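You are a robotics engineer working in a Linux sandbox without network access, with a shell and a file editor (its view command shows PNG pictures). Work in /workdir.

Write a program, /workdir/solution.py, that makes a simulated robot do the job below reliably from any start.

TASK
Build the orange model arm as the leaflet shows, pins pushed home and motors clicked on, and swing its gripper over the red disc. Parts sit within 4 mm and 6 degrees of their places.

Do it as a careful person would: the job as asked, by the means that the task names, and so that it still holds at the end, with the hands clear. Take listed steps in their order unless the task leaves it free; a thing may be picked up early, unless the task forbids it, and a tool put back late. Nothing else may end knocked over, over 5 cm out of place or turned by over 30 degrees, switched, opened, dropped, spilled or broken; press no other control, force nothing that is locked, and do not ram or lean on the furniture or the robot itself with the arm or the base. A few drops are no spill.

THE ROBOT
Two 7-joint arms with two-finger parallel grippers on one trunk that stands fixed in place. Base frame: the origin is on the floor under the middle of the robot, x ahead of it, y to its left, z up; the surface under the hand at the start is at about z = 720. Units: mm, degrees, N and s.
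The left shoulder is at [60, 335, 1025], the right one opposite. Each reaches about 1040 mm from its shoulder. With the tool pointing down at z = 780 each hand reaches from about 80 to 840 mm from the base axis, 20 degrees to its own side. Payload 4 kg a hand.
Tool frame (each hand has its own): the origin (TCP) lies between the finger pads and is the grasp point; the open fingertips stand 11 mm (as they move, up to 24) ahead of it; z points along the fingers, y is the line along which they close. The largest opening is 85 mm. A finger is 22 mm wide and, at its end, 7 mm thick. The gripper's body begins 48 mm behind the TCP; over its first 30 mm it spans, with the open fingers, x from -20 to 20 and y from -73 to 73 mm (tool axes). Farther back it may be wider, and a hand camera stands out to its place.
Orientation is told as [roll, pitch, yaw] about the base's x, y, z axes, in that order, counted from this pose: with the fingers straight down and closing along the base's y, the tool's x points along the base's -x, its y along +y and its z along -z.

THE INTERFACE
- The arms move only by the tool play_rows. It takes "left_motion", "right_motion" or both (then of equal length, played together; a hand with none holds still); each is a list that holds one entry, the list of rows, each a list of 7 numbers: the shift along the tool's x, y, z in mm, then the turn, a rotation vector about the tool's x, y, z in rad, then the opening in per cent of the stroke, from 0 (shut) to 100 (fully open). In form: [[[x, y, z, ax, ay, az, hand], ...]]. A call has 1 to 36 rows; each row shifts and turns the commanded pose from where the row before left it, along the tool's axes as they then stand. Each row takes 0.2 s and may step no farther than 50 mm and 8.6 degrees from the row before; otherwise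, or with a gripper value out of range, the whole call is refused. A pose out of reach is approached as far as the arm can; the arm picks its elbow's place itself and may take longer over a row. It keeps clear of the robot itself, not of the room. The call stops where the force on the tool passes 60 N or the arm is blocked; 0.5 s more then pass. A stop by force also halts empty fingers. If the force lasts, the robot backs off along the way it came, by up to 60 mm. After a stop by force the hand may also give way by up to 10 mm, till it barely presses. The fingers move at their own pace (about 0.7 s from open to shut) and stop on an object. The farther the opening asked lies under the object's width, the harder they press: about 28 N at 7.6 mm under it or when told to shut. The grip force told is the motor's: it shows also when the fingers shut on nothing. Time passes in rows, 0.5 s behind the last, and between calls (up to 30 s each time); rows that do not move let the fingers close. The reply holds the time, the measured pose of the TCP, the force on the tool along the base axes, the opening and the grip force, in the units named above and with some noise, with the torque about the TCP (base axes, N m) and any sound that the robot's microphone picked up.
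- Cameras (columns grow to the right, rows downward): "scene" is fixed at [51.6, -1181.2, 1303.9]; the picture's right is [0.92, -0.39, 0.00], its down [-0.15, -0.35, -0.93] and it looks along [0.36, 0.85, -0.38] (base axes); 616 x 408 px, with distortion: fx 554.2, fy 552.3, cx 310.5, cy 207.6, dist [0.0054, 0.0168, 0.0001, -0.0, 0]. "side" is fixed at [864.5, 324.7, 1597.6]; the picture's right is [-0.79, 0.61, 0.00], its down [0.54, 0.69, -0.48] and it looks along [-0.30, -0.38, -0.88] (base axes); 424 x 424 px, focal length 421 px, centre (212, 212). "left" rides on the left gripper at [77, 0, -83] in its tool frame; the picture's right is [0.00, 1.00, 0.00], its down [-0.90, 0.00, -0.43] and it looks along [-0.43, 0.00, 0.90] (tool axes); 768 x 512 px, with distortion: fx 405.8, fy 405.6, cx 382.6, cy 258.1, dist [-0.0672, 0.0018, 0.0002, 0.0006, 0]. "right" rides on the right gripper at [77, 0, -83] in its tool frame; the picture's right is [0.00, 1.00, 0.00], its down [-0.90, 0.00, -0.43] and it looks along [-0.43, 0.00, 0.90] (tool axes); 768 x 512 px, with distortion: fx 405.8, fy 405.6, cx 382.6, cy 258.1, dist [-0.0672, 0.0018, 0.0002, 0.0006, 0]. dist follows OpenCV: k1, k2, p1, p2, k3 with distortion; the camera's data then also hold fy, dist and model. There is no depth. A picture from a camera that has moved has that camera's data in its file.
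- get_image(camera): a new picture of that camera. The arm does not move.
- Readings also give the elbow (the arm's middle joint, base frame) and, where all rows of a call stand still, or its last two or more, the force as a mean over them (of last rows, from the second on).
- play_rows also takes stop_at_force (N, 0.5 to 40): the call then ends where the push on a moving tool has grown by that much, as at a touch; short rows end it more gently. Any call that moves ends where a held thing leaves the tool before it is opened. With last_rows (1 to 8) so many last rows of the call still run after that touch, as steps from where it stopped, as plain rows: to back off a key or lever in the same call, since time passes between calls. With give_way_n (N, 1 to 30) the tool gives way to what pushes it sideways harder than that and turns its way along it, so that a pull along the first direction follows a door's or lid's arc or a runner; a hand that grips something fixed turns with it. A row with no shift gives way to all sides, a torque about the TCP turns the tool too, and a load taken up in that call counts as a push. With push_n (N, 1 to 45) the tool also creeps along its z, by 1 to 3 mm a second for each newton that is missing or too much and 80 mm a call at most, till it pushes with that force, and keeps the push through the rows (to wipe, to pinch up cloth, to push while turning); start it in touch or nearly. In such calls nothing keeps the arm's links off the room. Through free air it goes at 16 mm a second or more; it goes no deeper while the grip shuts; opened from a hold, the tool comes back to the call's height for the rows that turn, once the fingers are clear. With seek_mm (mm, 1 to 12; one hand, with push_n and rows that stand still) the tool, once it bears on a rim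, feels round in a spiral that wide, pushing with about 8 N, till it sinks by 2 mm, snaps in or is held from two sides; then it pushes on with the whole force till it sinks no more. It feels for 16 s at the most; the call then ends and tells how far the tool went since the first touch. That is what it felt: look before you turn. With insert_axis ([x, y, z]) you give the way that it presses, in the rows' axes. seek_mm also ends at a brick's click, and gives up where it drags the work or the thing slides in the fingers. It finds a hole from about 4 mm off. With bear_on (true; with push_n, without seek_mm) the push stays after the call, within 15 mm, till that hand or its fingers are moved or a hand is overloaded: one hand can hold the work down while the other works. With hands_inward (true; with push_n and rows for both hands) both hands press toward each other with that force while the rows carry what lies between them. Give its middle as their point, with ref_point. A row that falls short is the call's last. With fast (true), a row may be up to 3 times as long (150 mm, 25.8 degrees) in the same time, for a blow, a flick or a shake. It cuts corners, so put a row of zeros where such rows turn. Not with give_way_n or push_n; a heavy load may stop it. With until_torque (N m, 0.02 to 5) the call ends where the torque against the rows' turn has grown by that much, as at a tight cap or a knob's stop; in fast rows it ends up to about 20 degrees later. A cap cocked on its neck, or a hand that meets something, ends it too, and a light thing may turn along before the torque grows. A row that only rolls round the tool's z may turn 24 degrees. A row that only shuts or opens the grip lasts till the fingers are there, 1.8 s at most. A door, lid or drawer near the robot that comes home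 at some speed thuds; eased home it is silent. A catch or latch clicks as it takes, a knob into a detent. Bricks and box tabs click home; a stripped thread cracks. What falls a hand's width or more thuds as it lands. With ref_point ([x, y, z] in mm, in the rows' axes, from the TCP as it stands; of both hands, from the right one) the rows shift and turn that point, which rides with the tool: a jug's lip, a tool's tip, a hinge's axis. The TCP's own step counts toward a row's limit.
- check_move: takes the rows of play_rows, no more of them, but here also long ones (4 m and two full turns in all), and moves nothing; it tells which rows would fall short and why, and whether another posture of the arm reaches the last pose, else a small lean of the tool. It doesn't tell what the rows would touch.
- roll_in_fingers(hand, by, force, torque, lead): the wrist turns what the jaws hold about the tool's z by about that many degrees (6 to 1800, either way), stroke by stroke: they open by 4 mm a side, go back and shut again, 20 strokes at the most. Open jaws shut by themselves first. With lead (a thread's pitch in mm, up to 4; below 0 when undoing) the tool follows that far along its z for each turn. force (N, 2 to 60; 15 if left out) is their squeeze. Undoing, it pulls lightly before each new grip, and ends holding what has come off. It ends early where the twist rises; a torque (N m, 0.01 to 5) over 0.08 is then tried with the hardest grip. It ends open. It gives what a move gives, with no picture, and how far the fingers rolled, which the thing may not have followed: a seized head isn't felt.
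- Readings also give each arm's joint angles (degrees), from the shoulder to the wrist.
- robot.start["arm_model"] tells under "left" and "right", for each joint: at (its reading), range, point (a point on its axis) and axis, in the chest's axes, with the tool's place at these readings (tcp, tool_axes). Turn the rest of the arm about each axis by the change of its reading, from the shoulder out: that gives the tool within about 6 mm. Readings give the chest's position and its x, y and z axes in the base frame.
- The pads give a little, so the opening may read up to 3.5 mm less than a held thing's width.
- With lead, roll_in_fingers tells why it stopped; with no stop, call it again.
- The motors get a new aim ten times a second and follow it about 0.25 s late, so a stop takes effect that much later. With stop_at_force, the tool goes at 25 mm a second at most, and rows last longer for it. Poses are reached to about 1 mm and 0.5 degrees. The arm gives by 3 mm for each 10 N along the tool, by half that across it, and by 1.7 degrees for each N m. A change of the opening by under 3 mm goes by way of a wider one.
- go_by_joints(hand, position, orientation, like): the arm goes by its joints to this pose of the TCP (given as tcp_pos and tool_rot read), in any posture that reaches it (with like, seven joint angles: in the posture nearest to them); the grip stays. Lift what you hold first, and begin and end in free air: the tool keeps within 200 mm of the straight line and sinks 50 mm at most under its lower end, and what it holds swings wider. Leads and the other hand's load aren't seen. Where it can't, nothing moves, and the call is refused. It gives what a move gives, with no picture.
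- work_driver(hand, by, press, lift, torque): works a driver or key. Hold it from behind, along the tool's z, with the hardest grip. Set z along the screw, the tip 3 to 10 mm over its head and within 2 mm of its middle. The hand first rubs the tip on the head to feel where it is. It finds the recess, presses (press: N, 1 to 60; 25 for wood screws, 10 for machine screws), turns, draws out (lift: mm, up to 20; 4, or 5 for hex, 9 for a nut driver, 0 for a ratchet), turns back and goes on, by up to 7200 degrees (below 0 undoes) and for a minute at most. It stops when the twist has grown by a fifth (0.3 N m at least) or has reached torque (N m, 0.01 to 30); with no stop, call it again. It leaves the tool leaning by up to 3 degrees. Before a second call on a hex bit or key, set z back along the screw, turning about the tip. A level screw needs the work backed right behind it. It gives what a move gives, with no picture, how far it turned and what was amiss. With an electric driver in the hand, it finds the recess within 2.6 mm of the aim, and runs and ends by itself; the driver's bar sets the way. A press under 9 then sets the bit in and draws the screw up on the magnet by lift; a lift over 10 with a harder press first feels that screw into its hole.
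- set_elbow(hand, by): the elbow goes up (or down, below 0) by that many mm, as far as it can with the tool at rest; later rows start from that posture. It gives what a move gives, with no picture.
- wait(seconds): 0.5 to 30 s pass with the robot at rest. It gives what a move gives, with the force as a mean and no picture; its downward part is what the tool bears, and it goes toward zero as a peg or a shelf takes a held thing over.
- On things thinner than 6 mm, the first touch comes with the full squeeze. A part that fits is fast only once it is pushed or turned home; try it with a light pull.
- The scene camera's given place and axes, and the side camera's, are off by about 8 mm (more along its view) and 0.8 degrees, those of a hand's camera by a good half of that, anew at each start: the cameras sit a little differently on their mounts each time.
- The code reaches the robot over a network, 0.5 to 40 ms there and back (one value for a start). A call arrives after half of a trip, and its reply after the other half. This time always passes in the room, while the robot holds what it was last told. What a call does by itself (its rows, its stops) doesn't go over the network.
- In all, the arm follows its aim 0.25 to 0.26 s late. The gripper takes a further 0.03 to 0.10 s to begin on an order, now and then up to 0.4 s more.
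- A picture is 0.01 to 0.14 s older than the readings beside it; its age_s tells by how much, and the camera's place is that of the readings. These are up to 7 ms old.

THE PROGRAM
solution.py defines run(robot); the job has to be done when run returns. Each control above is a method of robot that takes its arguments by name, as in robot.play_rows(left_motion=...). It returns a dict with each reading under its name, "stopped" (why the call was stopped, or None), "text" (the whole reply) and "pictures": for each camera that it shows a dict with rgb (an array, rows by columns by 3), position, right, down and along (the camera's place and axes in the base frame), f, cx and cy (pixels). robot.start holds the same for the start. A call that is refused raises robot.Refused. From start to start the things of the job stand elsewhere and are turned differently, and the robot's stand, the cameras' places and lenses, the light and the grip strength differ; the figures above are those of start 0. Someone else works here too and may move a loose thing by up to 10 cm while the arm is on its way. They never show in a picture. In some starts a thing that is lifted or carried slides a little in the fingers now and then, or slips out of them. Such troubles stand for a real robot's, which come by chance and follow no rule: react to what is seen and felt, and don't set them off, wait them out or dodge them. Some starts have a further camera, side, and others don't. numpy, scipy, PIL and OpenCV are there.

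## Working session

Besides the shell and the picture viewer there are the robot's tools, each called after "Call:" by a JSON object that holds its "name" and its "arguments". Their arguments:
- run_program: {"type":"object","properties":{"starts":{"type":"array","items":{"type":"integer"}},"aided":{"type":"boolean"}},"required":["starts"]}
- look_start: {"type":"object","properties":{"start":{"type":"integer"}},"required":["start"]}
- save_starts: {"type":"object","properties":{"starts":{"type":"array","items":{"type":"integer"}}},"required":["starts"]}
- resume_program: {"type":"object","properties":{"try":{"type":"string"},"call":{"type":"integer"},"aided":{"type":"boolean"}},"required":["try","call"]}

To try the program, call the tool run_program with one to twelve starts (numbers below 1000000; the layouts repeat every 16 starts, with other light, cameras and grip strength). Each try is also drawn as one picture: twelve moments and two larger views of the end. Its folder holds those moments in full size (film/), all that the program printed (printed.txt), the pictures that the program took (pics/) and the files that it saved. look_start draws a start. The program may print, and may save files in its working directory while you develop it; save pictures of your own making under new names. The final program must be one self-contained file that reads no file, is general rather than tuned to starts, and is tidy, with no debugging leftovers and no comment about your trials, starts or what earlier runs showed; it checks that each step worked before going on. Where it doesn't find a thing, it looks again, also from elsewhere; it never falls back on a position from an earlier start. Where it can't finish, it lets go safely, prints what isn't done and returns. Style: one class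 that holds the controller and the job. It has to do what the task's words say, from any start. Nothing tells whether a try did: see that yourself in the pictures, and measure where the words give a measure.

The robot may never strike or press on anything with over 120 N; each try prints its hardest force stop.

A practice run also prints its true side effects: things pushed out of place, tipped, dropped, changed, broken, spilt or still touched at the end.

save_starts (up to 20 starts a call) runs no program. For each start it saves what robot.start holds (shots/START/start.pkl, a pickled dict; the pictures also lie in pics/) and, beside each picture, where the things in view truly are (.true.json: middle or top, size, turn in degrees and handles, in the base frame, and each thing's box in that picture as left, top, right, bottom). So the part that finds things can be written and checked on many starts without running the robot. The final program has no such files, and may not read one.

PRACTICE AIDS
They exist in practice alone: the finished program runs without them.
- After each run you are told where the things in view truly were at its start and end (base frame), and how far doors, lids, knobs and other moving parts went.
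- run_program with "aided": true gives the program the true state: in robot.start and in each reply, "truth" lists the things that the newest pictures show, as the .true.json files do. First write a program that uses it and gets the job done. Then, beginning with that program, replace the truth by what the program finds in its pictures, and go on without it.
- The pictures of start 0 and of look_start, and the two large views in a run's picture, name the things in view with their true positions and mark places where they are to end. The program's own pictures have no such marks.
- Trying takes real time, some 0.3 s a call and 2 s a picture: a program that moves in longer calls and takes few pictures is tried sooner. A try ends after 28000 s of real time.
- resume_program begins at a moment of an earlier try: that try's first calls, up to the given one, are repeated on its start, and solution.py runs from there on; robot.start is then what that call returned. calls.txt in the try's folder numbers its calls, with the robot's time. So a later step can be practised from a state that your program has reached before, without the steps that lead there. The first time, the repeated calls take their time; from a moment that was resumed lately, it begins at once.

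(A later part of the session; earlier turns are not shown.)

```bash
cd /workdir && cat src/h_seeing.py src/i_planning.py
```

```text
    # ------------------------------------------------------------ seeing

    def view_of(self, hand, picture):
        view, other = make_view(picture), OTHER[hand]
        view.hand, view.tool, view.camera = hand, self.tool(hand), self.tool(hand) @ self.mounts[hand]
        view.screens = [(shape(hand_shape(round(self.width(hand))).solids[:8]), view.tool, 0.5),
                        (hand_shape(round(self.width(other))), self.tool(other), 1.5)]
        return view

    def look(self, hand):
        """A new picture. The last few are kept until the model is touched again."""
        self.recent = self.recent[-5:] + [self.view_of(hand, self.robot.get_image(camera=hand)["pictures"][hand])]
        return self.recent[-1]

    def look_at(self, target, distance, unlike=(), hands=tuple(SIDE), slants=(10, 30), ways=range(0, 360, 30), name=None,
                along=None):
        """A picture of a spot, from a free place that differs from the views given: a list of one view, or of none.

        name: the thing at the spot. along: a line that the camera should look along.
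        """
        eyes = [turn(Z, way) @ turn(Y, slant) @ shift(z=distance) for slant in slants for way in ways]
        poses = np.array([pose(target) @ eye @ turn(X, 180) @ roll @ inverse(CAMERA) for eye in eyes for roll in ROUND[::2]])
        hands = [hand for hand in hands if hand not in self.held]
        spots, form = target + grid(*[(-12, 12)] * 2, (0, 15)), hand_shape(round(OPEN))
        clouds = self.obstacles() + [placed(body, T) for hand in self.held for body, T in self.bodies(hand, self.tool(hand))]
        screens = [(hand_shape(round(self.width(hand))), self.tool(hand), 1.5) for hand in self.held]
        costs, sights = [np.zeros(0)], unit((poses @ CAMERA)[:, :3, 3] - target)
        for hand in hands:
            cost = self.strain(hand, poses) + np.array([np.dot(apart(self.aim[hand], T), (1 / 400, 1 / 120)) for T in poses])
            if along is not None:
                cost += 8 * (1 - abs(sights @ along))
            for view in unlike:
                cost += 4 * ramp(angle(sights, view.camera[:3, 3] - target), 45, 10)
                cost += 3 * (view.hand == hand) * ramp(np.array([apart(view.tool, T)[1] for T in poses]), 90, 20)
            costs.append(cost)
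        costs = np.concatenate(costs)

        def judge(k):
            hand, T = hands[k // len(poses)], poses[k % len(poses)]
            eye = SimpleNamespace(screens=screens, camera=T @ CAMERA)
            if min(least_gap(form, T, clouds, 26), self.height(form, T)) > 25:
                return SimpleNamespace(k=k, hand=hand, pose=T,
                                       cost=costs[k] + 8 * covered(eye, spots, self.scenery(name, "plate")).mean())

        for _ in range(3):
            best = cheapest(costs, judge)
            if best is None:
                break
            if (OTHER[best.hand] in self.held or self.park(OTHER[best.hand])) and self.travel(best.hand, best.pose):
                self.set_fingers(best.hand, OPEN)
                return [self.look(best.hand)]
            costs[best.k] = np.inf
        return []

    def middle(self, name, T=None):
        return apply(self.places[name] if T is None else T, self.kit[name].form.middle)

    def refine(self, name, views, T, spread, reaches=(6, 4, 2.5, 2, 2), axes=None):
        """Fits a thing to the views from pose T; the spread is along the room's axes, or those given."""
        thing, others = self.kit[name], self.scenery(name)
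        frame = inverse(T) @ (pose(self.middle(name, T)) if axes is None else axes)
        views = best_views(views, apply(T, thing.cloud[::len(thing.cloud) // 20]))
        T = fit(views, thing.form, T, spread, others, reaches, frame)
        score, share = rate(views, thing, T, others)
        return SimpleNamespace(pose=T, score=score, share=share)

    def overlaps(self, name, T):
        """Whether a thing at T would lie deep in the table or in another known thing."""
        cloud = apply(T, self.kit[name].cloud[::5])
        return cloud[:, 2].min() < self.table - 3 or any(gap(form, P, cloud, 0) < -3.5 for form, P in self.scenery(name))

    def settle_on(self, name, views, T):
        """The best fit near T: lying flat, or else leaning on something."""
        best = self.refine(name, views, T, RESTING, NEAR)
        if 0.15 < best.score < 0.8 and name not in FIXTURES:
            if least_gap(self.kit[name].form, best.pose, self.obstacles(name), 6) < 6:
                leaning = self.refine(name, views, best.pose, LEANING, WIDE)
                if leaning.score > best.score + 0.05:
                    return leaning
        return best

    def search(self, name, views, rests, effort=1):
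        """Looks for a thing in the views, lying on the table or the plate in one of the rests."""
        thing = self.kit[name]
        shrink = 4 if thing.form.radius > 100 else 2
        pitch = 2.0 * shrink
        spots = grid(np.arange(340, 1050 if name == "leaflet" else 980, pitch), np.arange(-750, 700, pitch), [self.table])
        if "plate" in self.places and name != "plate":
            x, y, _ = apply(inverse(self.places["plate"]), spots).T
            spots[:, 2] += 10 * ((abs(x - 70) < 125) & (abs(y) < 60))
            spots = spots[(x > BENCH[0, 0] - 60) & (x < BENCH[1, 0]) & (y > BENCH[0, 1])]
        best = NOTHING
        for rest in rests if views else ():
            rest = shift(*-apply(rest, thing.form.middle)[:2]) @ rest
            radius = np.linalg.norm(apply(rest, thing.form.points)[:, :2], axis=1).max()
            repeats = sum(angle(twin[:3, :3] @ rest[2, :3], rest[2, :3]) < 1 for twin in thing.twins)
            yaws = np.arange(0, 360 / repeats, min(15, np.degrees(1.5 * pitch / radius)))
            if name in FIXTURES:
                yaws = yaws[abs((yaws - heading(X if name == "leaflet" else -Y) + 180) % 360 - 180) < 25]
            for T in match(views, thing, [turn(Z, yaw) @ rest for yaw in yaws], spots, shrink, self.scenery(name), effort):
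                found = self.settle_on(name, views, T)
                if found.score > best.score and found.share > 0.45 and not self.overlaps(name, found.pose):
                    best = found
                if best.score > (0.75 if len(rests) == 1 else 0.82):
                    return best
        return self.polish(name, views, best) if best.score > 0.3 else best

    def search_tumbled(self, name, views, near):
        """Looks about a spot for a part that has fallen and lies on something or leans on it."""
        thing, best = self.kit[name], NOTHING
        pitch = max(thing.form.radius / 10, 4)
        spots = near + grid(*[np.arange(-250, 251, pitch)] * 2, np.arange(10, 120, pitch))
        for T in match_tumbled(views, thing, spots, self.scenery(name)):
            found = self.refine(name, views, T, LEANING, WIDE)
            if found.score > best.score and found.share > 0.9 and not self.overlaps(name, found.pose):
                best = found
        return best

    def polish(self, name, views, found):
        """Starts a fit anew from a little to each side, in case it has caught on a neighbouring edge."""
        along = unit(found.pose[:3, np.argmax(self.kit[name].form.reach * (abs(found.pose[2, :3]) < 0.7))] * (1, 1, 0))
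        nudged = [self.refine(name, views, shift(*(5 * sign * way)) @ found.pose, RESTING, (4, 3, 2, 2))
                  for way in (along, np.cross(Z, along)) for sign in (1, -1)]
        return max([found] + nudged, key=lambda each: each.score)

    def recognise(self, name, views, effort=1):
        """The best pose of a part in the views: lying as usual, in the rack if it is a pin, or in any other way."""
        rests, options = self.kit[name].rests, []
        for slot in RACK if "pin" in name else ():
            found = self.refine(name, views, self.places["stand"] @ slot, (3, 3, 1, 4, 4, 4))
            if found.score > FOUND and not any(
                    other != name and self.kit[other] is self.kit[name] and misfit(self.kit[name], T, found.pose) < 10
                    for other, T in self.places.items()):
                return found
        options.append(self.search(name, views, rests[:1], effort))
        if options[0].score < 0.68 and effort > 1:
            options.append(self.search(name, views, rests[1:], effort))
        return max(options, key=lambda found: found.score)

    def find(self, name):
        """Looks for a missing part from ever new places: around where it was last, then all over the bench."""
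        near, views = np.r_[self.middle(name, self.missing[name])[:2], self.table], []
        tour = sorted(apply(self.places["plate"], grid((-230, 70, 370), (-110, 130), [0])),
                      key=lambda spot: np.linalg.norm(spot - near))
        radius = self.kit[name].form.radius
        self.unknown_height = np.clip(2 * radius, 60, 120)
        for target in 3 * [near] + 2 * tour:
            views = views[-4:] + self.look_at(target, 380, views[-4:])
            if STEP[name].parent in ("plate", *self.built) and self.seen_at_seat(STEP[name]):
                break
            found = self.recognise(name, views[-2:], 2)
            if found.score < SURE and len(views) > 1:
                found = max(found, self.search_tumbled(name, views[-3:], target), key=lambda each: each.score)
            if found.score > 0.35:
                views += self.look_at(self.middle(name, found.pose), 255 + radius / 2, views[-2:], slants=(15, 35))
                found = max(self.settle_on(name, views[-3:], found.pose), self.recognise(name, views[-3:], 2),
                            key=lambda each: each.score)
            if found.score > FOUND and found.share > 0.9:
                self.places[name] = found.pose
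                break
        else:
            raise Stuck(f"the {name} was not found")
        self.unknown_height = 0.0
        del self.missing[name]
        self.check_around(views[-3:], name)

    def lose(self, name):
        """Notes that a part is not where it was thought to be, and so is nothing that stood on it."""
        for each in [each.name for each in STEPS if each.parent == name and each.name in self.built]:
            self.lose(each)
        self.missing[name] = self.places.pop(name)
        self.built = [each for each in self.built if each != name]
        self.unfastened.discard(name)

    def check_around(self, views, but):
        """Follows the loose parts that the views show well, and notes those that are gone."""
        for name in [name for name in self.places if name not in (but, *FIXTURES, *self.built)]:
            score, share = rate(views, self.kit[name], self.places[name], self.scenery(name))
            if share > 0.8 and score < 0.3:
                found = self.refine(name, views, self.places[name], RESTING, (10, 6, 4, 2.5, 2))
                if found.score > FOUND:
                    self.places[name] = found.pose
                elif found.score < 0.3:
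                    self.lose(name)

    def gauge(self, views, names, reaches, seen=None):
        """Fits the mounts of both cameras, the table's height and the named things to the views."""
        for reach in reaches:
            things = [(self.kit[name].form, self.places[name]) for name in names]
            self.mounts, poses, rise = calibrate(views, things, self.mounts, reach, seen)
            self.places.update(zip(names, poses))
            self.table, seen = self.table + rise, None
            for view in views:
                view.camera = view.tool @ self.mounts[view.hand]

    def find_fixture(self, name, views, target, distance, **aspect):
        """Finds the plate, the stand or the leaflet in the last views, taking more of them if need be."""
        for count in range(6):
            found = [self.search(name, [view], self.kit[name].rests, 2) for view in views[-1 if count else 0:]]
            if any(each.score > 0.4 for each in found):
                self.places[name] = max(found, key=lambda each: each.score).pose
                return views
            views = views + self.look_at(target + 150 * Y * (0, 1, -1)[count % 3], distance, views, **aspect)
        raise Stuck(f"the {name} was not found")

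    def tour(self):
        """Finds the plate and the leaflet, then takes pictures of the plate from all sides and of the whole bench."""
        views = [self.view_of(hand, self.robot.start["pictures"][hand]) for hand in SIDE]
        views = self.find_fixture("plate", views, np.array([620, 0, self.table]), 480)
        centre, gauges = self.middle("plate"), []
        views += self.find_fixture("leaflet", [], np.array([880, centre[1], self.table + 100]), 540,
                                   hands=["right"], slants=(45, 55), ways=(165, 180, 195))
        self.unknown_height = 120.0
        for hand, x in (("right", 760), ("right", 450), ("right", None), ("left", None), ("left", 450), ("left", 760)):
            if x:
                views += self.look_at(np.array([x, centre[1] + 300 * SIDE[hand], self.table]), 400, [], [hand], (10, 25, 40))
            else:
                for _ in range(3):
                    gauges += self.look_at(centre, 320, gauges, [hand], (15, 30))
        return views, gauges

    def survey(self, views, gauges):
        """Gauges both hand cameras on the plate, finds every part, and gauges the cameras again on them all."""
        seen = [self.refine("plate", [view], self.places["plate"], (15, 15, 15, 1.5, 1.5, 3),
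                            (24, 16, 10, 6, 4, 2.5, 2)).pose for view in gauges]
        self.gauge(gauges, ["plate"], (2, 4, 3, 2), seen)
        views = views + gauges
        for view in views:
            view.camera = view.tool @ self.mounts[view.hand]
        self.places["leaflet"] = self.refine("leaflet", views, self.places["leaflet"], RESTING, (14, 9, 6, 4, 2.5)).pose
        self.places["leaflet"][2, 3] = self.table
        stand = self.refine("stand", views, self.places["plate"] @ shift(-220, -15), RESTING)
        if stand.score > 0.35:
            self.places["stand"] = stand.pose
        else:
            self.find_fixture("stand", views, stand.pose[:3, 3], 330)
        self.gauge(views, ["plate", "stand"], (4, 2.5))
        for effort, least in ((1, 0.62), (3, FOUND)):
            for name in [name for name in self.kit if name not in self.places]:
                found = self.recognise(name, views, effort)
                if found.score > least:
                    self.places[name] = found.pose
            self.gauge(views, [name for name in self.places if name != "leaflet"], (2.5, 2))
        self.missing = {name: pose(self.middle("plate")) for name in self.kit if name not in self.places}
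        self.unknown_height = 0.0

    # ------------------------------------------------------------ planning

    def seat(self, step):
        """Where a part belongs. The arm is built swung aside, so that it stands clear of the disc."""
        if step.name == "turret" and step.name not in self.built:
            return pose(self.places[step.parent][:3, 3], self.places["plate"][:3, :3]) @ step.seat @ turn(Z, ASIDE)
        T = self.places[step.parent] @ step.seat
        return shift(z=self.table + level(step.name) - T[2, 3]) @ T if step.proud else T

    def berth(self, step):
        """Where the hand leaves a part: in its seat, or standing proud of it where the fingers need the room."""
        return self.seat(step) @ shift(*(-step.proud * step.way))

    def stance(self, grip, T, cost, clouds, own, path):
        """Checks a tool pose at a part: room for the shut hand along the path, and for the open one to come or go."""
        shut, room = hand_shape(round(grip.width)), 8.0
        if self.height(shut, T) < 2:
            return None
        for offset in path:
            room = least_gap(shut, shift(*offset) @ T, clouds, room)
            if room < 1.5:
                return None
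        options = []
        for spare, extra in zip(grip.spares, (0, 0.2, 0.5)):
            opening, free = min(OPEN, grip.width + spare), room
            for back, cramped in ((0, None), (10, None), (22, None), (35, 3.5), (50, 2.5), (HOVER, 0)):
                free = least_gap(hand_shape(round(opening)), backed(T, back), clouds + [own], free)
                if free < 1.5:
                    break
                if cramped is not None:
                    options.append(SimpleNamespace(grip=grip, pose=T, opening=opening, hover=back,
                                                   cost=cost + extra + cramped + 3 * ramp(free, 8, 1.5)))
            if free == room:
                break
        return min(options, key=lambda option: option.cost, default=None)

    def stances(self, hand, name, P, grips, path=(np.zeros(3),), clouds=None):
        """For a part at pose P: a floor for the cost of each grip, and a function that gives a grip's best stance."""
        thing = self.kit[name]
        clouds, own = self.obstacles(name) if clouds is None else clouds, placed(thing, P)
        poses = P @ thing.twins @ np.array([grip.pose for grip in grips])[:, None]
        costs = self.strain(hand, poses)

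        def judge(g, k):
            stance = self.stance(grips[g], poses[g, k], costs[g, k], clouds, own, path)
            if stance:
                stance.twin, ends = thing.twins[k], [backed(stance.pose, stance.hover), shift(*path[-1]) @ stance.pose]
                shunned = any(each == hand and max(apart(end, bad)) < 25 for each, bad in self.shunned for end in ends)
                return None if shunned or np.isinf(self.strain(hand, ends).max()) else stance

        return costs.min(1), functools.lru_cache(None)(lambda g: cheapest(costs[g], functools.partial(judge, g)))

    def way_in(self, step, P):
        """The shifts by which a part stands off its seat on its way in."""
        return [-back * (P[:3, :3] @ step.way) for back in (0, 8, 18, step.depth + 5, step.depth + 30)]

    @staticmethod
    def shortlist(grips, stances, count):
        """The best few stances, each costed with its grip."""
        floors, best = stances
        floors, found = floors + [grip.cost for grip in grips], []
        for g in np.argsort(floors):
            if np.isinf(floors[g]) or len(found) == count:
                break
            found += [SimpleNamespace(**{**vars(stance), "cost": stance.cost + grips[g].cost})
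                      for stance in [best(g)] if stance]
        return found

    def meeting(self, name, giver, given, taken):
        """Where in the air two hands can both hold a part by these tool poses in its axes."""
        apart_axis = aligned(unit(given[:3, 2] - taken[:3, 2]), -SIDE[giver] * Y)
        centred = shift(*-(given[:3, 3] + taken[:3, 3]) / 2)
        poses = np.array([pose(spot) @ turn(Z, yaw) @ turn(Y, pitch) @ apart_axis @ centred
                          for spot in grid((480, 600), (-80, 80), self.table + np.array((150, 300)))
                          for yaw in (-25, 0, 25) for pitch in range(0, 360, 15)])
        costs = (self.strain(giver, poses @ given) + self.strain(OTHER[giver], poses @ taken)
                 + (poses[:, 2, 3] - self.table) / 300)
        clouds, form = self.obstacles(name), hand_shape(50)

        def judge(k):
            P = poses[k]
            ends = {giver: P @ given, OTHER[giver]: P @ taken}
            bodies = [(self.kit[name].form, P)] + [(form, backed(T, back)) for T in ends.values() for back in (0, HOVER)]
            if (all(min(self.height(body, T), least_gap(body, T, clouds, 31)) > 30 for body, T in bodies)
                    and all(self.strain(hand, backed(T, HOVER)) < np.inf for hand, T in ends.items())):
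                return SimpleNamespace(pose=P, cost=costs[k])

        return cheapest(costs, judge)

    def plan_passing(self, name, giver, picks, puts, bound):
        """The best hand-over that leads from one of the picks to one of the other hand's puts."""
        thing = self.kit[name]
        triples = [(pick, put, twin @ put.grip.pose) for pick in picks for put in puts
                   for twin in thing.twins[::2 if thing.is_round else 1]]
        spreads = np.array([angle(pick.grip.pose[:3, 2], taken[:3, 2]) for pick, _, taken in triples])
        costs = np.array([pick.cost + put.cost for pick, put, _ in triples]) + np.where(
            spreads > 55, 3 + (spreads / 90) ** 2, np.inf)

        def judge(k):
            pick, put, taken = triples[k]
            given, opening, room = pick.grip.pose, min(OPEN, put.grip.width + 16), 8.0
            for giving, taking, backs in ((pick.grip.width, opening, ((0, 0), (0, 15), (0, 40))),
                                          (min(OPEN, pick.grip.width + 12), put.grip.width, ((0, 0), (15, 0), (40, 0)))):
                for giver_back, taker_back in backs:
                    room = gap(hand_shape(round(taking)), inverse(backed(given, giver_back)) @ backed(taken, taker_back),
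                               hand_body(2 * round(giving / 2)).cloud, room)
                    if room < 3:
                        return None
            meeting = self.meeting(name, giver, given, taken)
            return meeting and SimpleNamespace(
                hand=giver, pick=pick, taken=hold(taken, put.grip.width), opening=opening,
                meeting=meeting.pose, cost=costs[k] + 2 * ramp(room, 8, 3) + max(meeting.cost - 6, 0) / 4)

        return cheapest(costs, judge, bound)

    def plan(self, name, P, path, grips):
        """How to take a lying part so that it can be brought to pose P: by one hand, or by way of the other."""
        squared, best = [hold(grip.square, grip.width, grip.cost) for grip in grips], None
        picks = {hand: self.stances(hand, name, self.places[name], grips) for hand in SIDE}
        puts = {hand: self.stances(hand, name, P, squared, path) for hand in SIDE}
        for hand in SIDE:
            def judge(g):
                pick = picks[hand][1](g)
                put = pick and puts[hand][1](g)
                return put and SimpleNamespace(hand=hand, pick=pick, cost=grips[g].cost + pick.cost + put.cost)

            floors = picks[hand][0] + puts[hand][0] + [grip.cost for grip in grips]
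            best = cheapest(floors, judge, best.cost if best else np.inf) or best
        for hand in SIDE if grips is self.kit[name].grips and (best is None or best.cost > 8) else ():
            best = self.plan_passing(name, hand, self.shortlist(grips, picks[hand], 25),
                                     self.shortlist(grips, puts[OTHER[hand]], 25), best.cost - 2 if best else np.inf) or best
        return best

    def free_spots(self, name):
        """Poses on the bench, the best first, where a part would lie well clear of the edges and of everything else."""
        thing, plate = self.kit[name], self.places["plate"]
        others = cKDTree(np.vstack([cloud.points[::3, :2] for cloud in self.obstacles(name)]))
        spots = apply(plate, grid(np.arange(-280, 441, 30), np.arange(-190, 171, 30), [0]))
        spots = spots[(spots[:, 0] > 400) & (spots[:, 0] < 750)]
        beside_model = np.linalg.norm(spots - plate[:3, 3], axis=1)
        poses, costs = [], []
        for order, rest in enumerate(thing.rests):
            for yaw in range(0, 1 if thing.is_round and abs(rest[2, 2]) > 0.99 else 360, 45):
                T = turn(Z, yaw) @ shift(*-apply(rest, thing.form.middle)[:2]) @ rest
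                points = spots[:, None] + apply(T, thing.cloud[::len(thing.cloud) // 60])
                flat = apply(inverse(plate), points)[..., :2]
                room = np.minimum(others.query(points[..., :2])[0],
                                  np.minimum(flat - BENCH[0], BENCH[1] - flat).min(-1) - 25).min(1)
                cost = abs(beside_model - 220) / 8 - np.minimum(room, 65) + 15 * min(order, 2)
                for k in [k for k in np.argsort(cost) if room[k] > 15][:5]:
                    poses.append(pose(spots[k]) @ T)
                    costs.append(cost[k])
        return [poses[k] for k in np.argsort(costs)]

    def loose_near(self, form, poses, within, *but):
        """The loose parts, the nearest first, that lie so near to a shape at any of the poses."""
        gaps = {name: min(gap(form, P, placed(self.kit[name], T).points, within) for P in poses)
                for name, T in self.places.items() if name not in (*FIXTURES, *self.built, *but)}
        return sorted((name for name in gaps if gaps[name] < within), key=gaps.get)
```

```bash
cd /workdir && cat src/j_handling.py src/k_job.py
```

```text
    # ------------------------------------------------------------ handling

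    def let_go(self, hand, opening, back=HOVER):
        """Opens the fingers, leaves the load where it is, and draws back."""
        load = self.held.pop(hand, None)
        if load:
            self.places[load.name] = self.tool(hand) @ inverse(load.pose)
        self.set_fingers(hand, opening)
        self.move(hand, backed(self.aim[hand], 25), 9)
        self.move(hand, backed(self.aim[hand], back - 25))

    def clasp(self, hand, name, T, grip, back=HOVER):
        """Goes from hovering to tool pose T and shuts the fingers. False if they don't close on the part."""
        if self.creep(hand, T, T[:3, 2], (22, 6)):
            opening = self.opening[hand]
            self.set_fingers(hand, 0)
            if abs(self.width(hand) - grip.width) < 5:
                self.held[hand] = SimpleNamespace(name=name, **vars(hold(grip.square, grip.width)))
                return True
            self.set_fingers(hand, opening)
        self.let_go(hand, self.opening[hand], back)
        return False

    def take(self, hand, name, pick):
        """Picks up a lying part, after a last look at it."""
        self.park(OTHER[hand])
        self.set_fingers(hand, pick.opening)
        if not self.travel(hand, backed(pick.pose, pick.hover), pick.pose):
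            return False
        view, before = self.look(hand), self.places[name]
        found = self.refine(name, [view], before, RESTING, NEAR)
        if found.score < FOUND:
            self.lose(name)
            return False
        self.places[name] = found.pose
        self.check_around([view], name)
        if self.missing or misfit(self.kit[name], before, found.pose) > 4:
            return False
        if not self.clasp(hand, name, found.pose @ inverse(before) @ pick.pose, pick.grip, pick.hover):
            self.lose(name)
            return False
        P, step, lift = self.places.pop(name), STEP[name], 25 * Z
        if step.parent in ("plate", *self.built) and self.off_seat(step, P)[1] < 6:
            lift = -(self.seat(step)[:3, :3] @ step.way) * (step.depth + 15)
        if self.move(hand, shift(*lift) @ self.aim[hand], 9):
            self.follow_load(hand, [self.look(hand)])
        return hand in self.held

    def follow_load(self, hand, views):
        """Measures how a part sits in the fingers, also after it has slid. Gives how well the views show it."""
        load = self.held[hand]
        thing, tool = self.kit[load.name], self.tool(hand)
        T = tool @ inverse(load.pose)
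        found = self.refine(load.name, views, T, GRIPPED, NEAR, tool)
        if found.score < SURE:
            turns = [tool @ turn(Y, degrees) @ inverse(load.pose) for degrees in (0, *range(-72, 73, 6))]
            spots = grid(np.arange(-24, 25, 2), [0], np.arange(-10, 31, 2)) @ tool[:3, :3].T
            for P in match(views, thing, turns, spots, 4, self.scenery(load.name)):
                found = max(found, self.refine(load.name, views, P, GRIPPED, (5, 3, 2, 2), tool),
                            key=lambda each: each.score - min(misfit(thing, T, each.pose) / 100, 0.1))
        if found.score > SEEN:
            load.pose = inverse(found.pose) @ tool
        return found.score

    def pass_over(self, giver, passing):
        """Hands the load to the other hand."""
        taker, load = OTHER[giver], self.held[giver]
        self.set_fingers(taker, passing.opening)
        if not (self.park(taker) and self.travel(giver, passing.meeting @ load.pose)):
            return False
        planned = load.pose
        self.follow_load(giver, [self.look(giver)])
        if misfit(self.kit[load.name], inverse(planned), inverse(load.pose)) > 3:
            return False
        T = self.tool(giver) @ inverse(load.pose) @ passing.taken.pose
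        if not self.travel(taker, backed(T, HOVER), backed(T, 10)):
            return False
        found = self.refine(load.name, [self.look(taker)], self.tool(giver) @ inverse(load.pose), (2, 2, 2, 1, 1, 1))
        if giver not in self.held or not self.clasp(taker, load.name, found.pose @ passing.taken.pose, passing.taken):
            return False
        self.held.pop(giver, None)
        self.let_go(giver, min(OPEN, load.width + 12))
        return self.park(giver)

    def bring(self, name, P, path):
        """One move toward holding a part so that it can be put at pose P. Gives hand and stance once it can."""
        hand, grips = self.holder(name), self.kit[name].grips
        if hand is None:
            plan = self.plan(name, P, path, grips) or self.plan(name, P, path, leaning(grips))
            if plan is None:
                return self.move_aside(name) if self.best_stance(name, P, grips, path) else self.make_room(name, P)
            if not self.take(plan.hand, name, plan.pick):
                return None
            hand = plan.hand
        load = self.held[hand]
        put = self.stances(hand, name, P, [load], path)[1](0)
        if put is None or put.cost > 7:
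            puts = self.shortlist(grips, self.stances(OTHER[hand], name, P, grips, path), 25)
            passing = self.plan_passing(name, hand, [SimpleNamespace(grip=load, cost=0)], puts,
                                        put.cost - 2 if put else np.inf)
            if passing:
                self.pass_over(hand, passing)
                return None
        if put is None:
            self.lay_down(hand)
        return put and (hand, put)

    def lay_down(self, hand):
        """Lays the load on a free patch of the table, in whichever way this grip allows."""
        load = self.held[hand]
        path = [back * Z for back in (0, 10, 30)]
        for (lift, bound), P in itertools.product(((0, 7), (5, 9), (12, np.inf)), self.free_spots(load.name)):
            put = self.stances(hand, load.name, shift(z=lift) @ P, [load], path)[1](0)
            if put and put.cost < bound and self.park(OTHER[hand]) and self.travel(hand, shift(z=30) @ put.pose, put.pose):
                self.follow_load(hand, [self.look(hand)])
                drop = self.clearance(hand, self.tool(hand), [], np.inf)
                self.move(hand, shift(z=-drop - 1 + lift / 6) @ self.tool(hand), 5, stop_at_force=4)
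                self.let_go(hand, put.opening, put.hover)
                if load.name in self.places:
                    found = self.settle_on(load.name, [self.look(hand)], P @ put.twin)
                    self.places[load.name] = found.pose
                    if found.score < FOUND:
                        self.lose(load.name)
            if hand not in self.held:
                return
        raise Stuck(f"there is no room to lay down the {load.name}")

    def best_stance(self, name, P, grips, path=(np.zeros(3),)):
        """The hand and the stance that suit a part at pose P best, or None."""
        options = [(hand, stance) for hand in SIDE
                   for stance in self.shortlist(grips, self.stances(hand, name, P, grips, path), 8)]
        return min(options, key=lambda entry: entry[1].cost, default=None)

    def move_aside(self, name, tried=()):
        """Takes a loose part by any grip and lays it on a free patch."""
        grips, P = self.kit[name].grips, self.places[name]
        option = self.best_stance(name, P, grips) or self.best_stance(name, P, leaning(grips))
        if option is None:
            self.make_room(name, P, tried)
        elif self.take(option[0], name, option[1]):
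            self.lay_down(option[0])

    def make_room(self, name, P, tried=()):
        """Moves the loose part aside that lies nearest to a part's pose P."""
        near = self.loose_near(self.kit[name].form, [P], 100, name, *tried)
        if not near:
            raise Stuck(f"there is no room for the hand at the {name}")
        self.move_aside(near[0], (name, *tried))

    # ------------------------------------------------------------ putting together

    def follow(self, name, spread=SEATED):
        """Measures a built part anew; whatever stands on it goes along. Gives how well the recent views show it."""
        thing, T = self.kit[name], self.places[name]
        found = self.refine(name, self.recent, T, spread, NEAR)
        if found.score < SURE and found.share > 0.2 and name in SWINGING:
            turns = [self.swung(degrees) @ T for degrees in (0, *np.arange(-30, 31, 1.5))]
            for P in match(self.recent[-3:], thing, turns, grid((-3, 0, 3), (-3, 0, 3), [0]), 2)[:2]:
                found = max(found, self.refine(name, self.recent, P, spread),
                            key=lambda each: each.score - min(misfit(thing, T, each.pose) / 100, 0.1))
        if found.score > SEEN and found.share > 0.3:
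            self.shift_built(name, found.pose @ inverse(T))
        return found.score * (found.share > 0.3)

    def swung(self, degrees):
        """The change of pose by a swing about the pedestal."""
        axis = pose(self.middle("pedestal"))
        return axis @ turn(Z, degrees) @ inverse(axis)

    def shift_built(self, name, change):
        self.places[name] = change @ self.places[name]
        for each in STEPS:
            if each.parent == name and each.name in self.built:
                self.shift_built(each.name, change)

    def follow_chain(self, name, spread=SEATED):
        """Measures a built part and all that it stands on, from the plate up."""
        if name != "plate":
            self.follow_chain(STEP[name].parent, spread)
            self.follow(name, spread)

    def off_seat(self, step, T):
        """How far a part at T stands out of its seat and beside it (mm), and how far it is turned from it (degrees)."""
        thing, own = self.kit[step.name], inverse(self.seat(step)) @ T
        out = -own[:3, 3] @ step.way
        turned = (angle(own[:3, 2], Z) if thing.is_round or step.name == "turret"
                  else min(apart(own, twin)[1] for twin in thing.twins))
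        return out, np.linalg.norm(own[:3, 3] + out * step.way), turned

    def sits(self, step, slack):
        """Whether a part is in its seat, standing out of it by less than the slack."""
        out, beside, turned = self.off_seat(step, self.places[step.name])
        return out < slack and beside < 6 and turned < 12

    def seen_at_seat(self, step):
        """Whether the recent views show a part at its seat. It counts as built if it sits there, as loose if it sticks."""
        best = NOTHING
        for out in np.arange(0, step.depth + 5, 6):
            P = self.berth(step) @ shift(*(-out * step.way))
            found = self.refine(step.name, self.recent, P, (1.5, 1.5, 1.5, 2, 2, 3), NEAR)
            best = found if found.score > best.score + 0.03 else best
            if best.score > SURE:
                break
        if best.score > FOUND:
            self.places[step.name] = best.pose
            if self.sits(step, 17 if step.proud else 6 if step.clicks else 3.5):
                self.built.append(step.name)
                if step.proud or step.clicks:
                    self.unfastened.add(step.name)
        return best.score > FOUND

    def check_seat(self, step):
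        """Measures a part that was left at its seat, from further sides if there is any doubt."""
        for count in range(3):
            if count:
                self.look_at(self.middle(step.name, self.seat(step)), 240, self.recent, slants=(35, 55), name=step.name)
            if step.parent != "plate":
                self.follow(step.parent)
            seen = self.seen_at_seat(step)
            if step.name in self.built or seen and count:
                return
        self.lose(step.name)

    def line_up(self, step, hand):
        """Measures the load and its seat, with the other hand looking on where one view isn't enough. False if unseen."""
        def measure():
            return self.follow_load(hand, views), 1.0 if step.parent == "plate" else self.follow(step.parent)

        views = [self.look(hand)]
        scores = (0, 0) if step.depth > 25 or self.misses[step.name] else measure()
        if min(scores) < FOUND:
            tip = step.way * ((self.kit[step.name].form.points @ step.way).max() - step.depth - 10)
            views += self.look_at(apply(self.berth(step), tip), 230, slants=(45, 60, 75), name=step.name,
                                  along=self.tool(hand)[:3, 1])
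            if not self.park(OTHER[hand]) or hand not in self.held:
                return False
            scores = measure()
        if scores[0] < SEEN:
            self.lay_down(hand)
        elif scores[1] < SEEN:
            self.misses[step.name] += 1
            if self.misses[step.name] > 3:
                self.lose(step.parent)
        return min(scores) >= SEEN

    def push_in(self, step, hand, T, way):
        """Pushes the load along the way to tool pose T, yielding to what rubs it sideways. Gives the mm it stays short."""
        def short():
            return (T[:3, 3] - self.tool(hand)[:3, 3]) @ way

        def busy():
            return hand in self.held and (short() > 2.5 or step.clicks and self.clicks == clicks)

        clicks, end, left = self.clicks, shift(*(way * (0 if step.proud else 1.5))) @ T, np.inf
        self.move(hand, end, 4, stop_at_force=step.force)
        while busy() and short() < left - 1.5:
            left = short()
            self.play(hand, [self.aim[hand]] * 2)
            felt = np.array(self.reading.get(hand + "_mean force", self.reading[hand + "_force"]))
            aside = felt - (felt @ way) * way
            nudge = shift(*(1.5 * unit(aside) * (np.linalg.norm(aside) > 0.6)))
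            end = nudge @ end
            self.move(hand, nudge @ shift(*(-3 * way)) @ self.aim[hand])
            self.move(hand, end, 2.5, stop_at_force=step.force)
        if busy() and step.force > 3:
            self.play(hand, [self.aim[hand]] * 3, push_n=14 if step.clicks else 8, seek_mm=4,
                      insert_axis=[float(v) for v in way @ self.aim[hand][:3, :3]])
        return short()

    def lean(self, name, hand, way):
        """By how many mm a built part has leant away from a push, which takes too little force to be felt."""
        T, foot, views = self.places[name], pose(self.places["pedestal"][:3, 3]), [self.look(hand)]
        leant = [foot @ turn(np.cross(Z, way), degrees) @ inverse(foot) @ T for degrees in (0, 2.5, 5, 7.5)]
        for count in range(2):
            if count:
                views += self.look_at(self.middle(name), 260, slants=(30, 45), name=name)
                self.park(OTHER[hand])
            found = max((self.refine(name, views, P, SWAYED, NEAR) for P in leant), key=lambda each: each.score)
            if found.score > FOUND:
                break
        self.recent = []
        return (found.pose - T)[:3, 3] @ way

    def insert(self, step, hand, put):
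        """Brings the held part before its seat, lines it up by eye, and pushes it in by feel."""
        load, hover = self.held[hand], shift(*self.way_in(step, self.berth(step))[-1]) @ put.pose
        if not (self.park(OTHER[hand]) and self.travel(hand, hover, put.pose) and self.line_up(step, hand)):
            return
        P, misses = self.berth(step), self.misses[step.name]
        T, way = P @ put.twin @ load.pose, P[:3, :3] @ step.way
        if sum(apart(T, put.pose)) > 10:
            return
        if step.proud:  # A pin that comes too high lifts the outer part of the joint and runs into the inner one.
            T = shift(z=(-0.4, -1.3, -0.4, -2.2, 0.6)[misses % 5]) @ T
        elif misses > 1:
            T = shift(*(P @ turn(Z, 135 * misses))[:3, 0] * 1.5) @ T
        clicks, self.recent = self.clicks, []
        self.creep(hand, shift(*(-way * (step.depth + 2))) @ T, way, (8, 3))
        short = self.push_in(step, hand, T, way) if hand in self.held else np.inf
        slack = 4 if step.proud else max(2.5, 0.55 * step.depth - 2)
        if hand not in self.held or short > slack or step.proud and short + self.lean(step.parent, hand, way) > 7:
            self.misses[step.name] += 1
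            self.move(hand, shift(*(-way * max(step.depth + 20 - short, 15))) @ self.aim[hand], 6)
            return
        self.let_go(hand, put.opening, put.hover)
        self.look(hand)
        self.check_seat(step)
        if step.clicks and self.clicks > clicks:
            self.unfastened.discard(step.name)

    def approach(self, name, grips, path=(np.zeros(3),)):
        """Brings a hand to one of the tool poses at a built part, after a last look. Gives the hand, or None."""
        P = self.seat(STEP[name]) if STEP[name].proud else self.places[name]
        option = self.best_stance(name, P, grips, path)
        if option is None:
            return self.make_room(name, P)
        hand, stance = option
        self.park(OTHER[hand])
        self.set_fingers(hand, stance.opening)
        if not self.travel(hand, backed(stance.pose, stance.hover), stance.pose):
            return None
        anchor = STEP[name].parent if STEP[name].proud else name
        before = self.places[anchor]
        self.look(hand)
        self.follow(anchor)
        T, self.recent = self.places[anchor] @ inverse(before) @ stance.pose, []
        if self.creep(hand, T, T[:3, 2], (22, 6)):
            return hand
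        self.let_go(hand, stance.opening, stance.hover)

    def squeeze(self, step):
        """Pushes a pin in with one finger, then shuts the fingers across its head and the far side of the joint."""
        way = self.seat(step)[:3, :3] @ step.way
        grips = [hold(shift(z=-1) @ aligned(Y, Z) @ turn(Z, roll) @ shift(z=bite - fingertip(74)), 74, cost, (0,))
                 for roll in (0, 180) for bite, cost in ((7, 0), (3, 1))]
        hand = self.approach(step.name, grips, [0 * way, 9 * way, 21 * way])
        if hand:
            start = self.aim[hand]
            self.move(hand, shift(*(21 * way)) @ start, 4, stop_at_force=3)
            self.move(hand, backed(shift(*(8.6 * way)) @ start, fingertip(49) - fingertip(74)), 6)
            self.set_fingers(hand, 0)
            if 44 < self.width(hand) < 49.5:
                self.unfastened.remove(step.name)
                self.places[step.name] = self.seat(step)
            self.let_go(hand, 68)
            self.look(hand)
            self.follow_chain(step.name)

    def press(self, step):
        """Presses a motor down with the shut fingertips till it clicks on."""
        hand = self.approach(step.name, [hold(shift(z=34) @ turn(Y, 180 + lean) @ shift(z=-fingertip(0)), 0, 0, (0,))
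                                         for lean in (0, -15, 15)])
        if hand:
            self.move(hand, shift(z=-22) @ self.aim[hand], 3, stop_at_force=20)
            self.unfastened.remove(step.name)
            self.let_go(hand, 0)
            self.look(hand)
            self.follow_chain(step.name)

    def swing_left(self):
        """By how many degrees the arm has yet to swing for its gripper to hang over the middle of the disc."""
        axis = self.middle("pedestal")
        return (heading(self.middle("disc") - axis) - heading(self.middle("gripper") - axis) + 180) % 360 - 180

    def swing(self):
        """Leads the end of the forearm round the pedestal, loosely between the fingers."""
        grips = [hold(shift(155, 0, 13) @ turn(Y, 180 + lean) @ turn(Z, roll) @ shift(z=5 - fingertip(36)), 36)
                 for lean in (0, -15, 15) for roll in (0, 180)]
        hand = self.approach("forearm", grips)
        if hand:
            axis, degrees, start = self.middle("pedestal"), self.swing_left(), self.aim[hand]
            self.set_fingers(hand, 35)
            parts = np.linspace(0, degrees + 0.6 * np.sign(degrees), int(abs(degrees) / 1.5) + 2)[1:]
            self.play(hand, [self.swung(part) @ start for part in parts], stop_at_force=8)
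            self.shift_built("turret", self.swung(heading(self.tool(hand)[:3, 3] - axis) - heading(start[:3, 3] - axis)))
            self.let_go(hand, 56)
            self.look(hand)
            self.follow("forearm", SWUNG)
            self.follow("gripper")

    # ------------------------------------------------------------ the steps

    def open_steps(self):
        return [step for step in STEPS if step.name not in self.built or step.name in self.unfastened]

    def assemble(self, step):
        """One move toward having this step of the leaflet done."""
        for hand in [hand for hand, load in self.held.items() if load.name != step.name]:
            return self.lay_down(hand)
        if step.name in self.unfastened:
            return self.squeeze(step) if step.proud else self.press(step)
        P = self.berth(step)
        path = self.way_in(step, P)
        if not self.held:
            for name in self.missing:
                return self.find(name)
            for name in self.loose_near(self.kit[step.name].form, [shift(*each) @ P for each in path], 4, step.name):
                return self.move_aside(name)
        ready = self.bring(step.name, P, path)
        if ready:
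            self.insert(step, *ready)

    def build(self):
        """Works through the steps that are still open, in the leaflet's order."""
        tries = dict.fromkeys(STEP, 0)
        while self.open_steps():
            step = self.open_steps()[0]
            tries[step.name] += 1
            if tries[step.name] > 18:
                raise Stuck(f"the {step.name} would not go on")
            self.assemble(step)
            if step not in self.open_steps():
                self.shunned = []

    def swing_over(self):
        for _ in range(5):
            if abs(self.swing_left()) < 0.6:
                return
            for hand in list(self.held):
                self.lay_down(hand)
            self.swing()

    def inspect(self):
        """Looks at the model from three sides, measures every part anew, and reopens the steps that have come undone."""
        views = []
        for _ in range(3):
            views += self.look_at(self.middle("plate") + 110 * Z, 300, views, slants=(45, 60))
        doubts = [step for step in STEPS if self.follow(step.name, SWUNG) < SEEN or not self.sits(step, 3)]
        for step in doubts:
            if all(each.parent != step.name for each in STEPS):
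                self.built.remove(step.name)
                self.check_seat(step)

    def let_go_safely(self, hand):
        """Lays the load on a free patch, or else sets it down where it is."""
        with contextlib.suppress(Stuck):
            self.lay_down(hand)
        if hand in self.held:
            self.move(hand, shift(z=self.table - self.tool(hand)[2, 3]) @ self.aim[hand], 5, stop_at_force=4)
            self.let_go(hand, min(OPEN, self.width(hand) + 12))

    def work(self):
        self.survey(*self.tour())
        for _ in range(4):
            self.build()
            self.swing_over()
            self.inspect()
            if not self.open_steps() and abs(self.swing_left()) < 1.2:
                return
        raise Stuck("the model does not pass its last check")

    def run(self):
        try:
            self.work()
            print("The arm is built, and its gripper hangs over the disc.")
        except (Stuck, self.robot.Refused) as reason:
            print(f"Stopped: {reason}.")
            print("Not done:", *(f"the {step.name};" for step in self.open_steps()), "the swing over the disc.")
        with contextlib.suppress(self.robot.Refused):
            for hand in list(self.held):
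                self.let_go_safely(hand)
            for hand in SIDE:
                self.park(hand)
```

```bash
cd /workdir && nproc && free -g && ls dev runs | head -150 && cat dev/mk.sh dev/x3.py dev/x6.py dev/ld.py dev/multi.py dev/hl.py dev/sub.py
```

```text
2
               total        used        free      shared  buff/cache   available
Mem:               3           0           3           0           0           3
Swap:              0           0           0
dev:
base.py
cal.pkl
cam.py
dims.json
dry.py
fitlib.py
found0.pkl
harness.py
hl.py
items.pkl
items2.pkl
last.sh
ld.py
lg.py
lib0.py
lib1.py
lib2.py
mk.sh
models.py
mont.py
mosaic.py
multi.py
pins.py
poses.pkl
seeks.py
show.py
slides.py
sub.py
t1.py
t10.py
t11.py
t12.py
t13.py
t14.py
t15.py
t16.py
t17.py
t18.py
t19.py
t2.py
t20.py
t21.py
t22.py
t3.py
t4.py
t40.py
t41.py
t42.py
t43.py
t44.py
t5.py
t6.py
t7.py
t8.py
t9.py
x1.py
x2.py
x3.py
x4.py
x5.py
x6.py

runs:
002_start0
003_start0
004_start0
005_start0
006_start0
007_start0
008_start0
009_start5
010_start0
010_start13
010_start15
010_start5
011_start0
012_start0
013_start0
013_start1
013_start15
013_start3
014_start0
014_start1
014_start10
014_start15
014_start2
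014_start3
014_start4
014_start5
014_start6
014_start7
014_start8
014_start9
015_start0
015_start1
015_start10
015_start11
015_start12
015_start13
015_start14
015_start15
015_start5
015_start9
016_start0
016_start1
016_start10
016_start11
016_start13
016_start14
016_start5
016_start9
017_start9
018_start9
019_start17
019_start18
019_start19
019_start20
019_start22
019_start23
019_start24
019_start25
019_start26
019_start28
020_start20
021_start20
021_start26
022_start32
022_start33
022_start34
022_start35
022_start36
022_start37
022_start38
022_start39
022_start40
022_start41
022_start42
022_start43
023_start0
023_start1
023_start12
023_start13
023_start14
023_start2
023_start3
023_start4
023_start5
023_start6
023_start7
#!/bin/bash
cd /workdir; cat src/[a-k]_*.py dev/harness.py "$@" > solution.py; python3 -m py_compile solution.py; rm -rf __pycache__
def run(robot):
    r=Spy(robot); b=Builder(r)
    try: b.run()
    except Exception as e: log(traceback.format_exc()); print('EXC',repr(e))
    if 'gripper' in b.built: log('swing left',b.swing_left())
    finish(b)
# stress: forced drops while carrying (practice only)
DROPS=4
_rows=Builder.rows; _travel=Builder.travel; _play=Builder.play
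def travel(b,hand,goal,*beyond):
    b.drop_now = hand in b.held and b.held[hand].name in b.to_drop
    try: return _travel(b,hand,goal,*beyond)
    finally: b.drop_now=False
def play(b,hand,poses,**o):
    if getattr(b,'drop_now',False) and hand in b.held and len(poses)>5:
        b.drop_now=False; name=b.held[hand].name; b.to_drop.remove(name)
        poses=list(poses)+[poses[-1]]*5
        b.drop_at=int(b.rng.integers(0,min(len(poses),36)-6)); print('DROP',name,b.drop_at,len(poses),poses[b.drop_at+1][:3,3].round())
    return _play(b,hand,poses,**o)
def rows(b,hand,poses):
    R=_rows(b,hand,poses); k=getattr(b,'drop_at',None)
    if k is not None:
        b.drop_at=None
        for r in R[hand+'_motion'][0][k:k+3]: r[6]=min(100,100*(b.held[hand].width+5)/OPEN)
    return R
Builder.travel=travel; Builder.play=play; Builder.rows=rows
def run(robot):
    r=Spy(robot); b=Builder(r)
    b.rng=np.random.default_rng(int(robot.start['pictures']['left']['rgb'].sum())); b.to_drop=list(b.rng.choice(list(STEP),DROPS,replace=False))
    try: b.run()
    except Exception as e: log(traceback.format_exc()); print('EXC',repr(e))
    if 'gripper' in b.built: log('swing left',b.swing_left())
    finish(b)
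exec(open('/workdir/dev/base.py').read())
def load(run,name):
    """builder in the state it had at a picture, and that view"""
    f=glob.glob(f'/workdir/runs/{run}/v{name}*.pkl')[0]
    P=loadP(f); b=Builder.__new__(Builder); vars(b).update(P['state']); b.kit=make_kit(); b.recent=[]
    return b,bview(b,f)
def also(b,run,name):
    r=b.reading; v=bview(b,glob.glob(f'/workdir/runs/{run}/v{name}*.pkl')[0]); b.reading=r; return v
def br(T): return f'<{T[:3,3].round(1)} {Rotation.from_matrix(T[:3,:3]).as_euler("xyz",degrees=True).round(1)}>'
# multi.py run:target:radius:view ...  (tiles from several runs)
exec(open('dev/base.py').read())
K=make_kit(); ims=[]
for arg in sys.argv[1:]:
    run,target,r,n=arg.split(':'); over=n.endswith('+'); n=n.rstrip('+')
    P=loadP(glob.glob(f'runs/{run}/v{n}*.pkl')[0]); st=P['state']; h=P['cam']
    v=make_view(P); v.rgb=v.image.clip(0,255).astype(np.uint8); tool=from_angles(P['last'][h+'_tcp_pos'],P['last'][h+'_tool_rot']); v.camera=tool@st['mounts'][h]
    poses={**st['places'],**{l.name:from_angles(P['last'][g+'_tcp_pos'],P['last'][g+'_tool_rot'])@inverse(l.pose) for g,l in st['held'].items()}}
    c=apply(tool,(0,0,20)) if target=='tool' else apply(poses[target],K[target].form.middle) if target in poses else np.array(eval(target),float)
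    im=dots(v,[(K[m].form,T) for m,T in poses.items() if m not in FIXTURES] if over else [],c,float(r),380)
    cv2.putText(im,run[4:]+' '+n,(4,16),0,0.55,(255,255,0),1); ims.append(im)
cols=min(len(ims),4)
while len(ims)%cols: ims.append(0*ims[0])
cv2.imwrite('v/a.png',np.vstack([np.hstack(ims[i:i+cols]) for i in range(0,len(ims),cols)])[...,::-1])
# high-level log: hl.py RUN from [to]
import sys,re
run=sys.argv[1]; a=int(sys.argv[2]); z=int(sys.argv[3]) if len(sys.argv)>3 else 10**6
n=0
for l in open(f'/workdir/runs/{run}/log.txt'):
    m=re.search(r'@(\d+)\s*$',l) or re.match(r'\s*#(\d+)',l)
    if m: n=int(m[1])
    if not a<=n<=z: continue
    s=l.strip()
    if s.startswith(('#','pic','refine','follow','=follow','look_at','=look_at','=assemble','line_up','=line_up','=insert','check:','=lose','=move_aside','=make_room','=lay_down','=check_seat','seat')):
        if not(s.startswith('#') and ('stopped' in s or 'heard' in s)): continue
        l=re.sub(r' J \[.*','',l); l=re.sub(r"\{'stop_at_force': (\d+)\}",r'sf\1',l); l=re.sub(r'stopped in row.*','STOP',l)
    l=re.sub(r'\{grip=\{.*?square=<[^>]*>\}','{',l); l=re.sub(r'\s+',' ',l.strip()); l=re.sub(r'\[ ','[',l); l=re.sub(r'(\d)\.\d\b',r'\1',l)
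    print(l[:int(sys.argv[4]) if len(sys.argv)>4 else 150])
def sub(f,a,b,n=1):
    f=__import__('glob').glob(f'/workdir/src/{f}_*.py')[0] if len(f)==1 else f
    s=open(f).read(); assert s.count(a)==n,(f,a,s.count(a)); open(f,'w').write(s.replace(a,b))
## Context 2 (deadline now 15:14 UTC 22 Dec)
Hands may interleave (gap 4 mm) w/o refusal -> hand-over is the universal regrasp. Robot swivel goes to 75+ for sideways tools. Dither useless; use feedback steps.
Light varies: start 5 right cam overexposed; disc top washed out by glare at ~25 deg. Table z 720 in all starts.
src/: a_geometry b_arm c_vision d_parts e_search f_kit g_builder ; dev/base.py loads them for offline tests.
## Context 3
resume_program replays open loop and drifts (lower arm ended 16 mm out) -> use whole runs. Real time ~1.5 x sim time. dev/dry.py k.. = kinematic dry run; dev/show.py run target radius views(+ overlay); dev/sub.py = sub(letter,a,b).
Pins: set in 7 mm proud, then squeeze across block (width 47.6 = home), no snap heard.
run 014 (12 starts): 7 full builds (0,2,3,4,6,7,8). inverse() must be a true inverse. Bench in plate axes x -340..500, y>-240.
```

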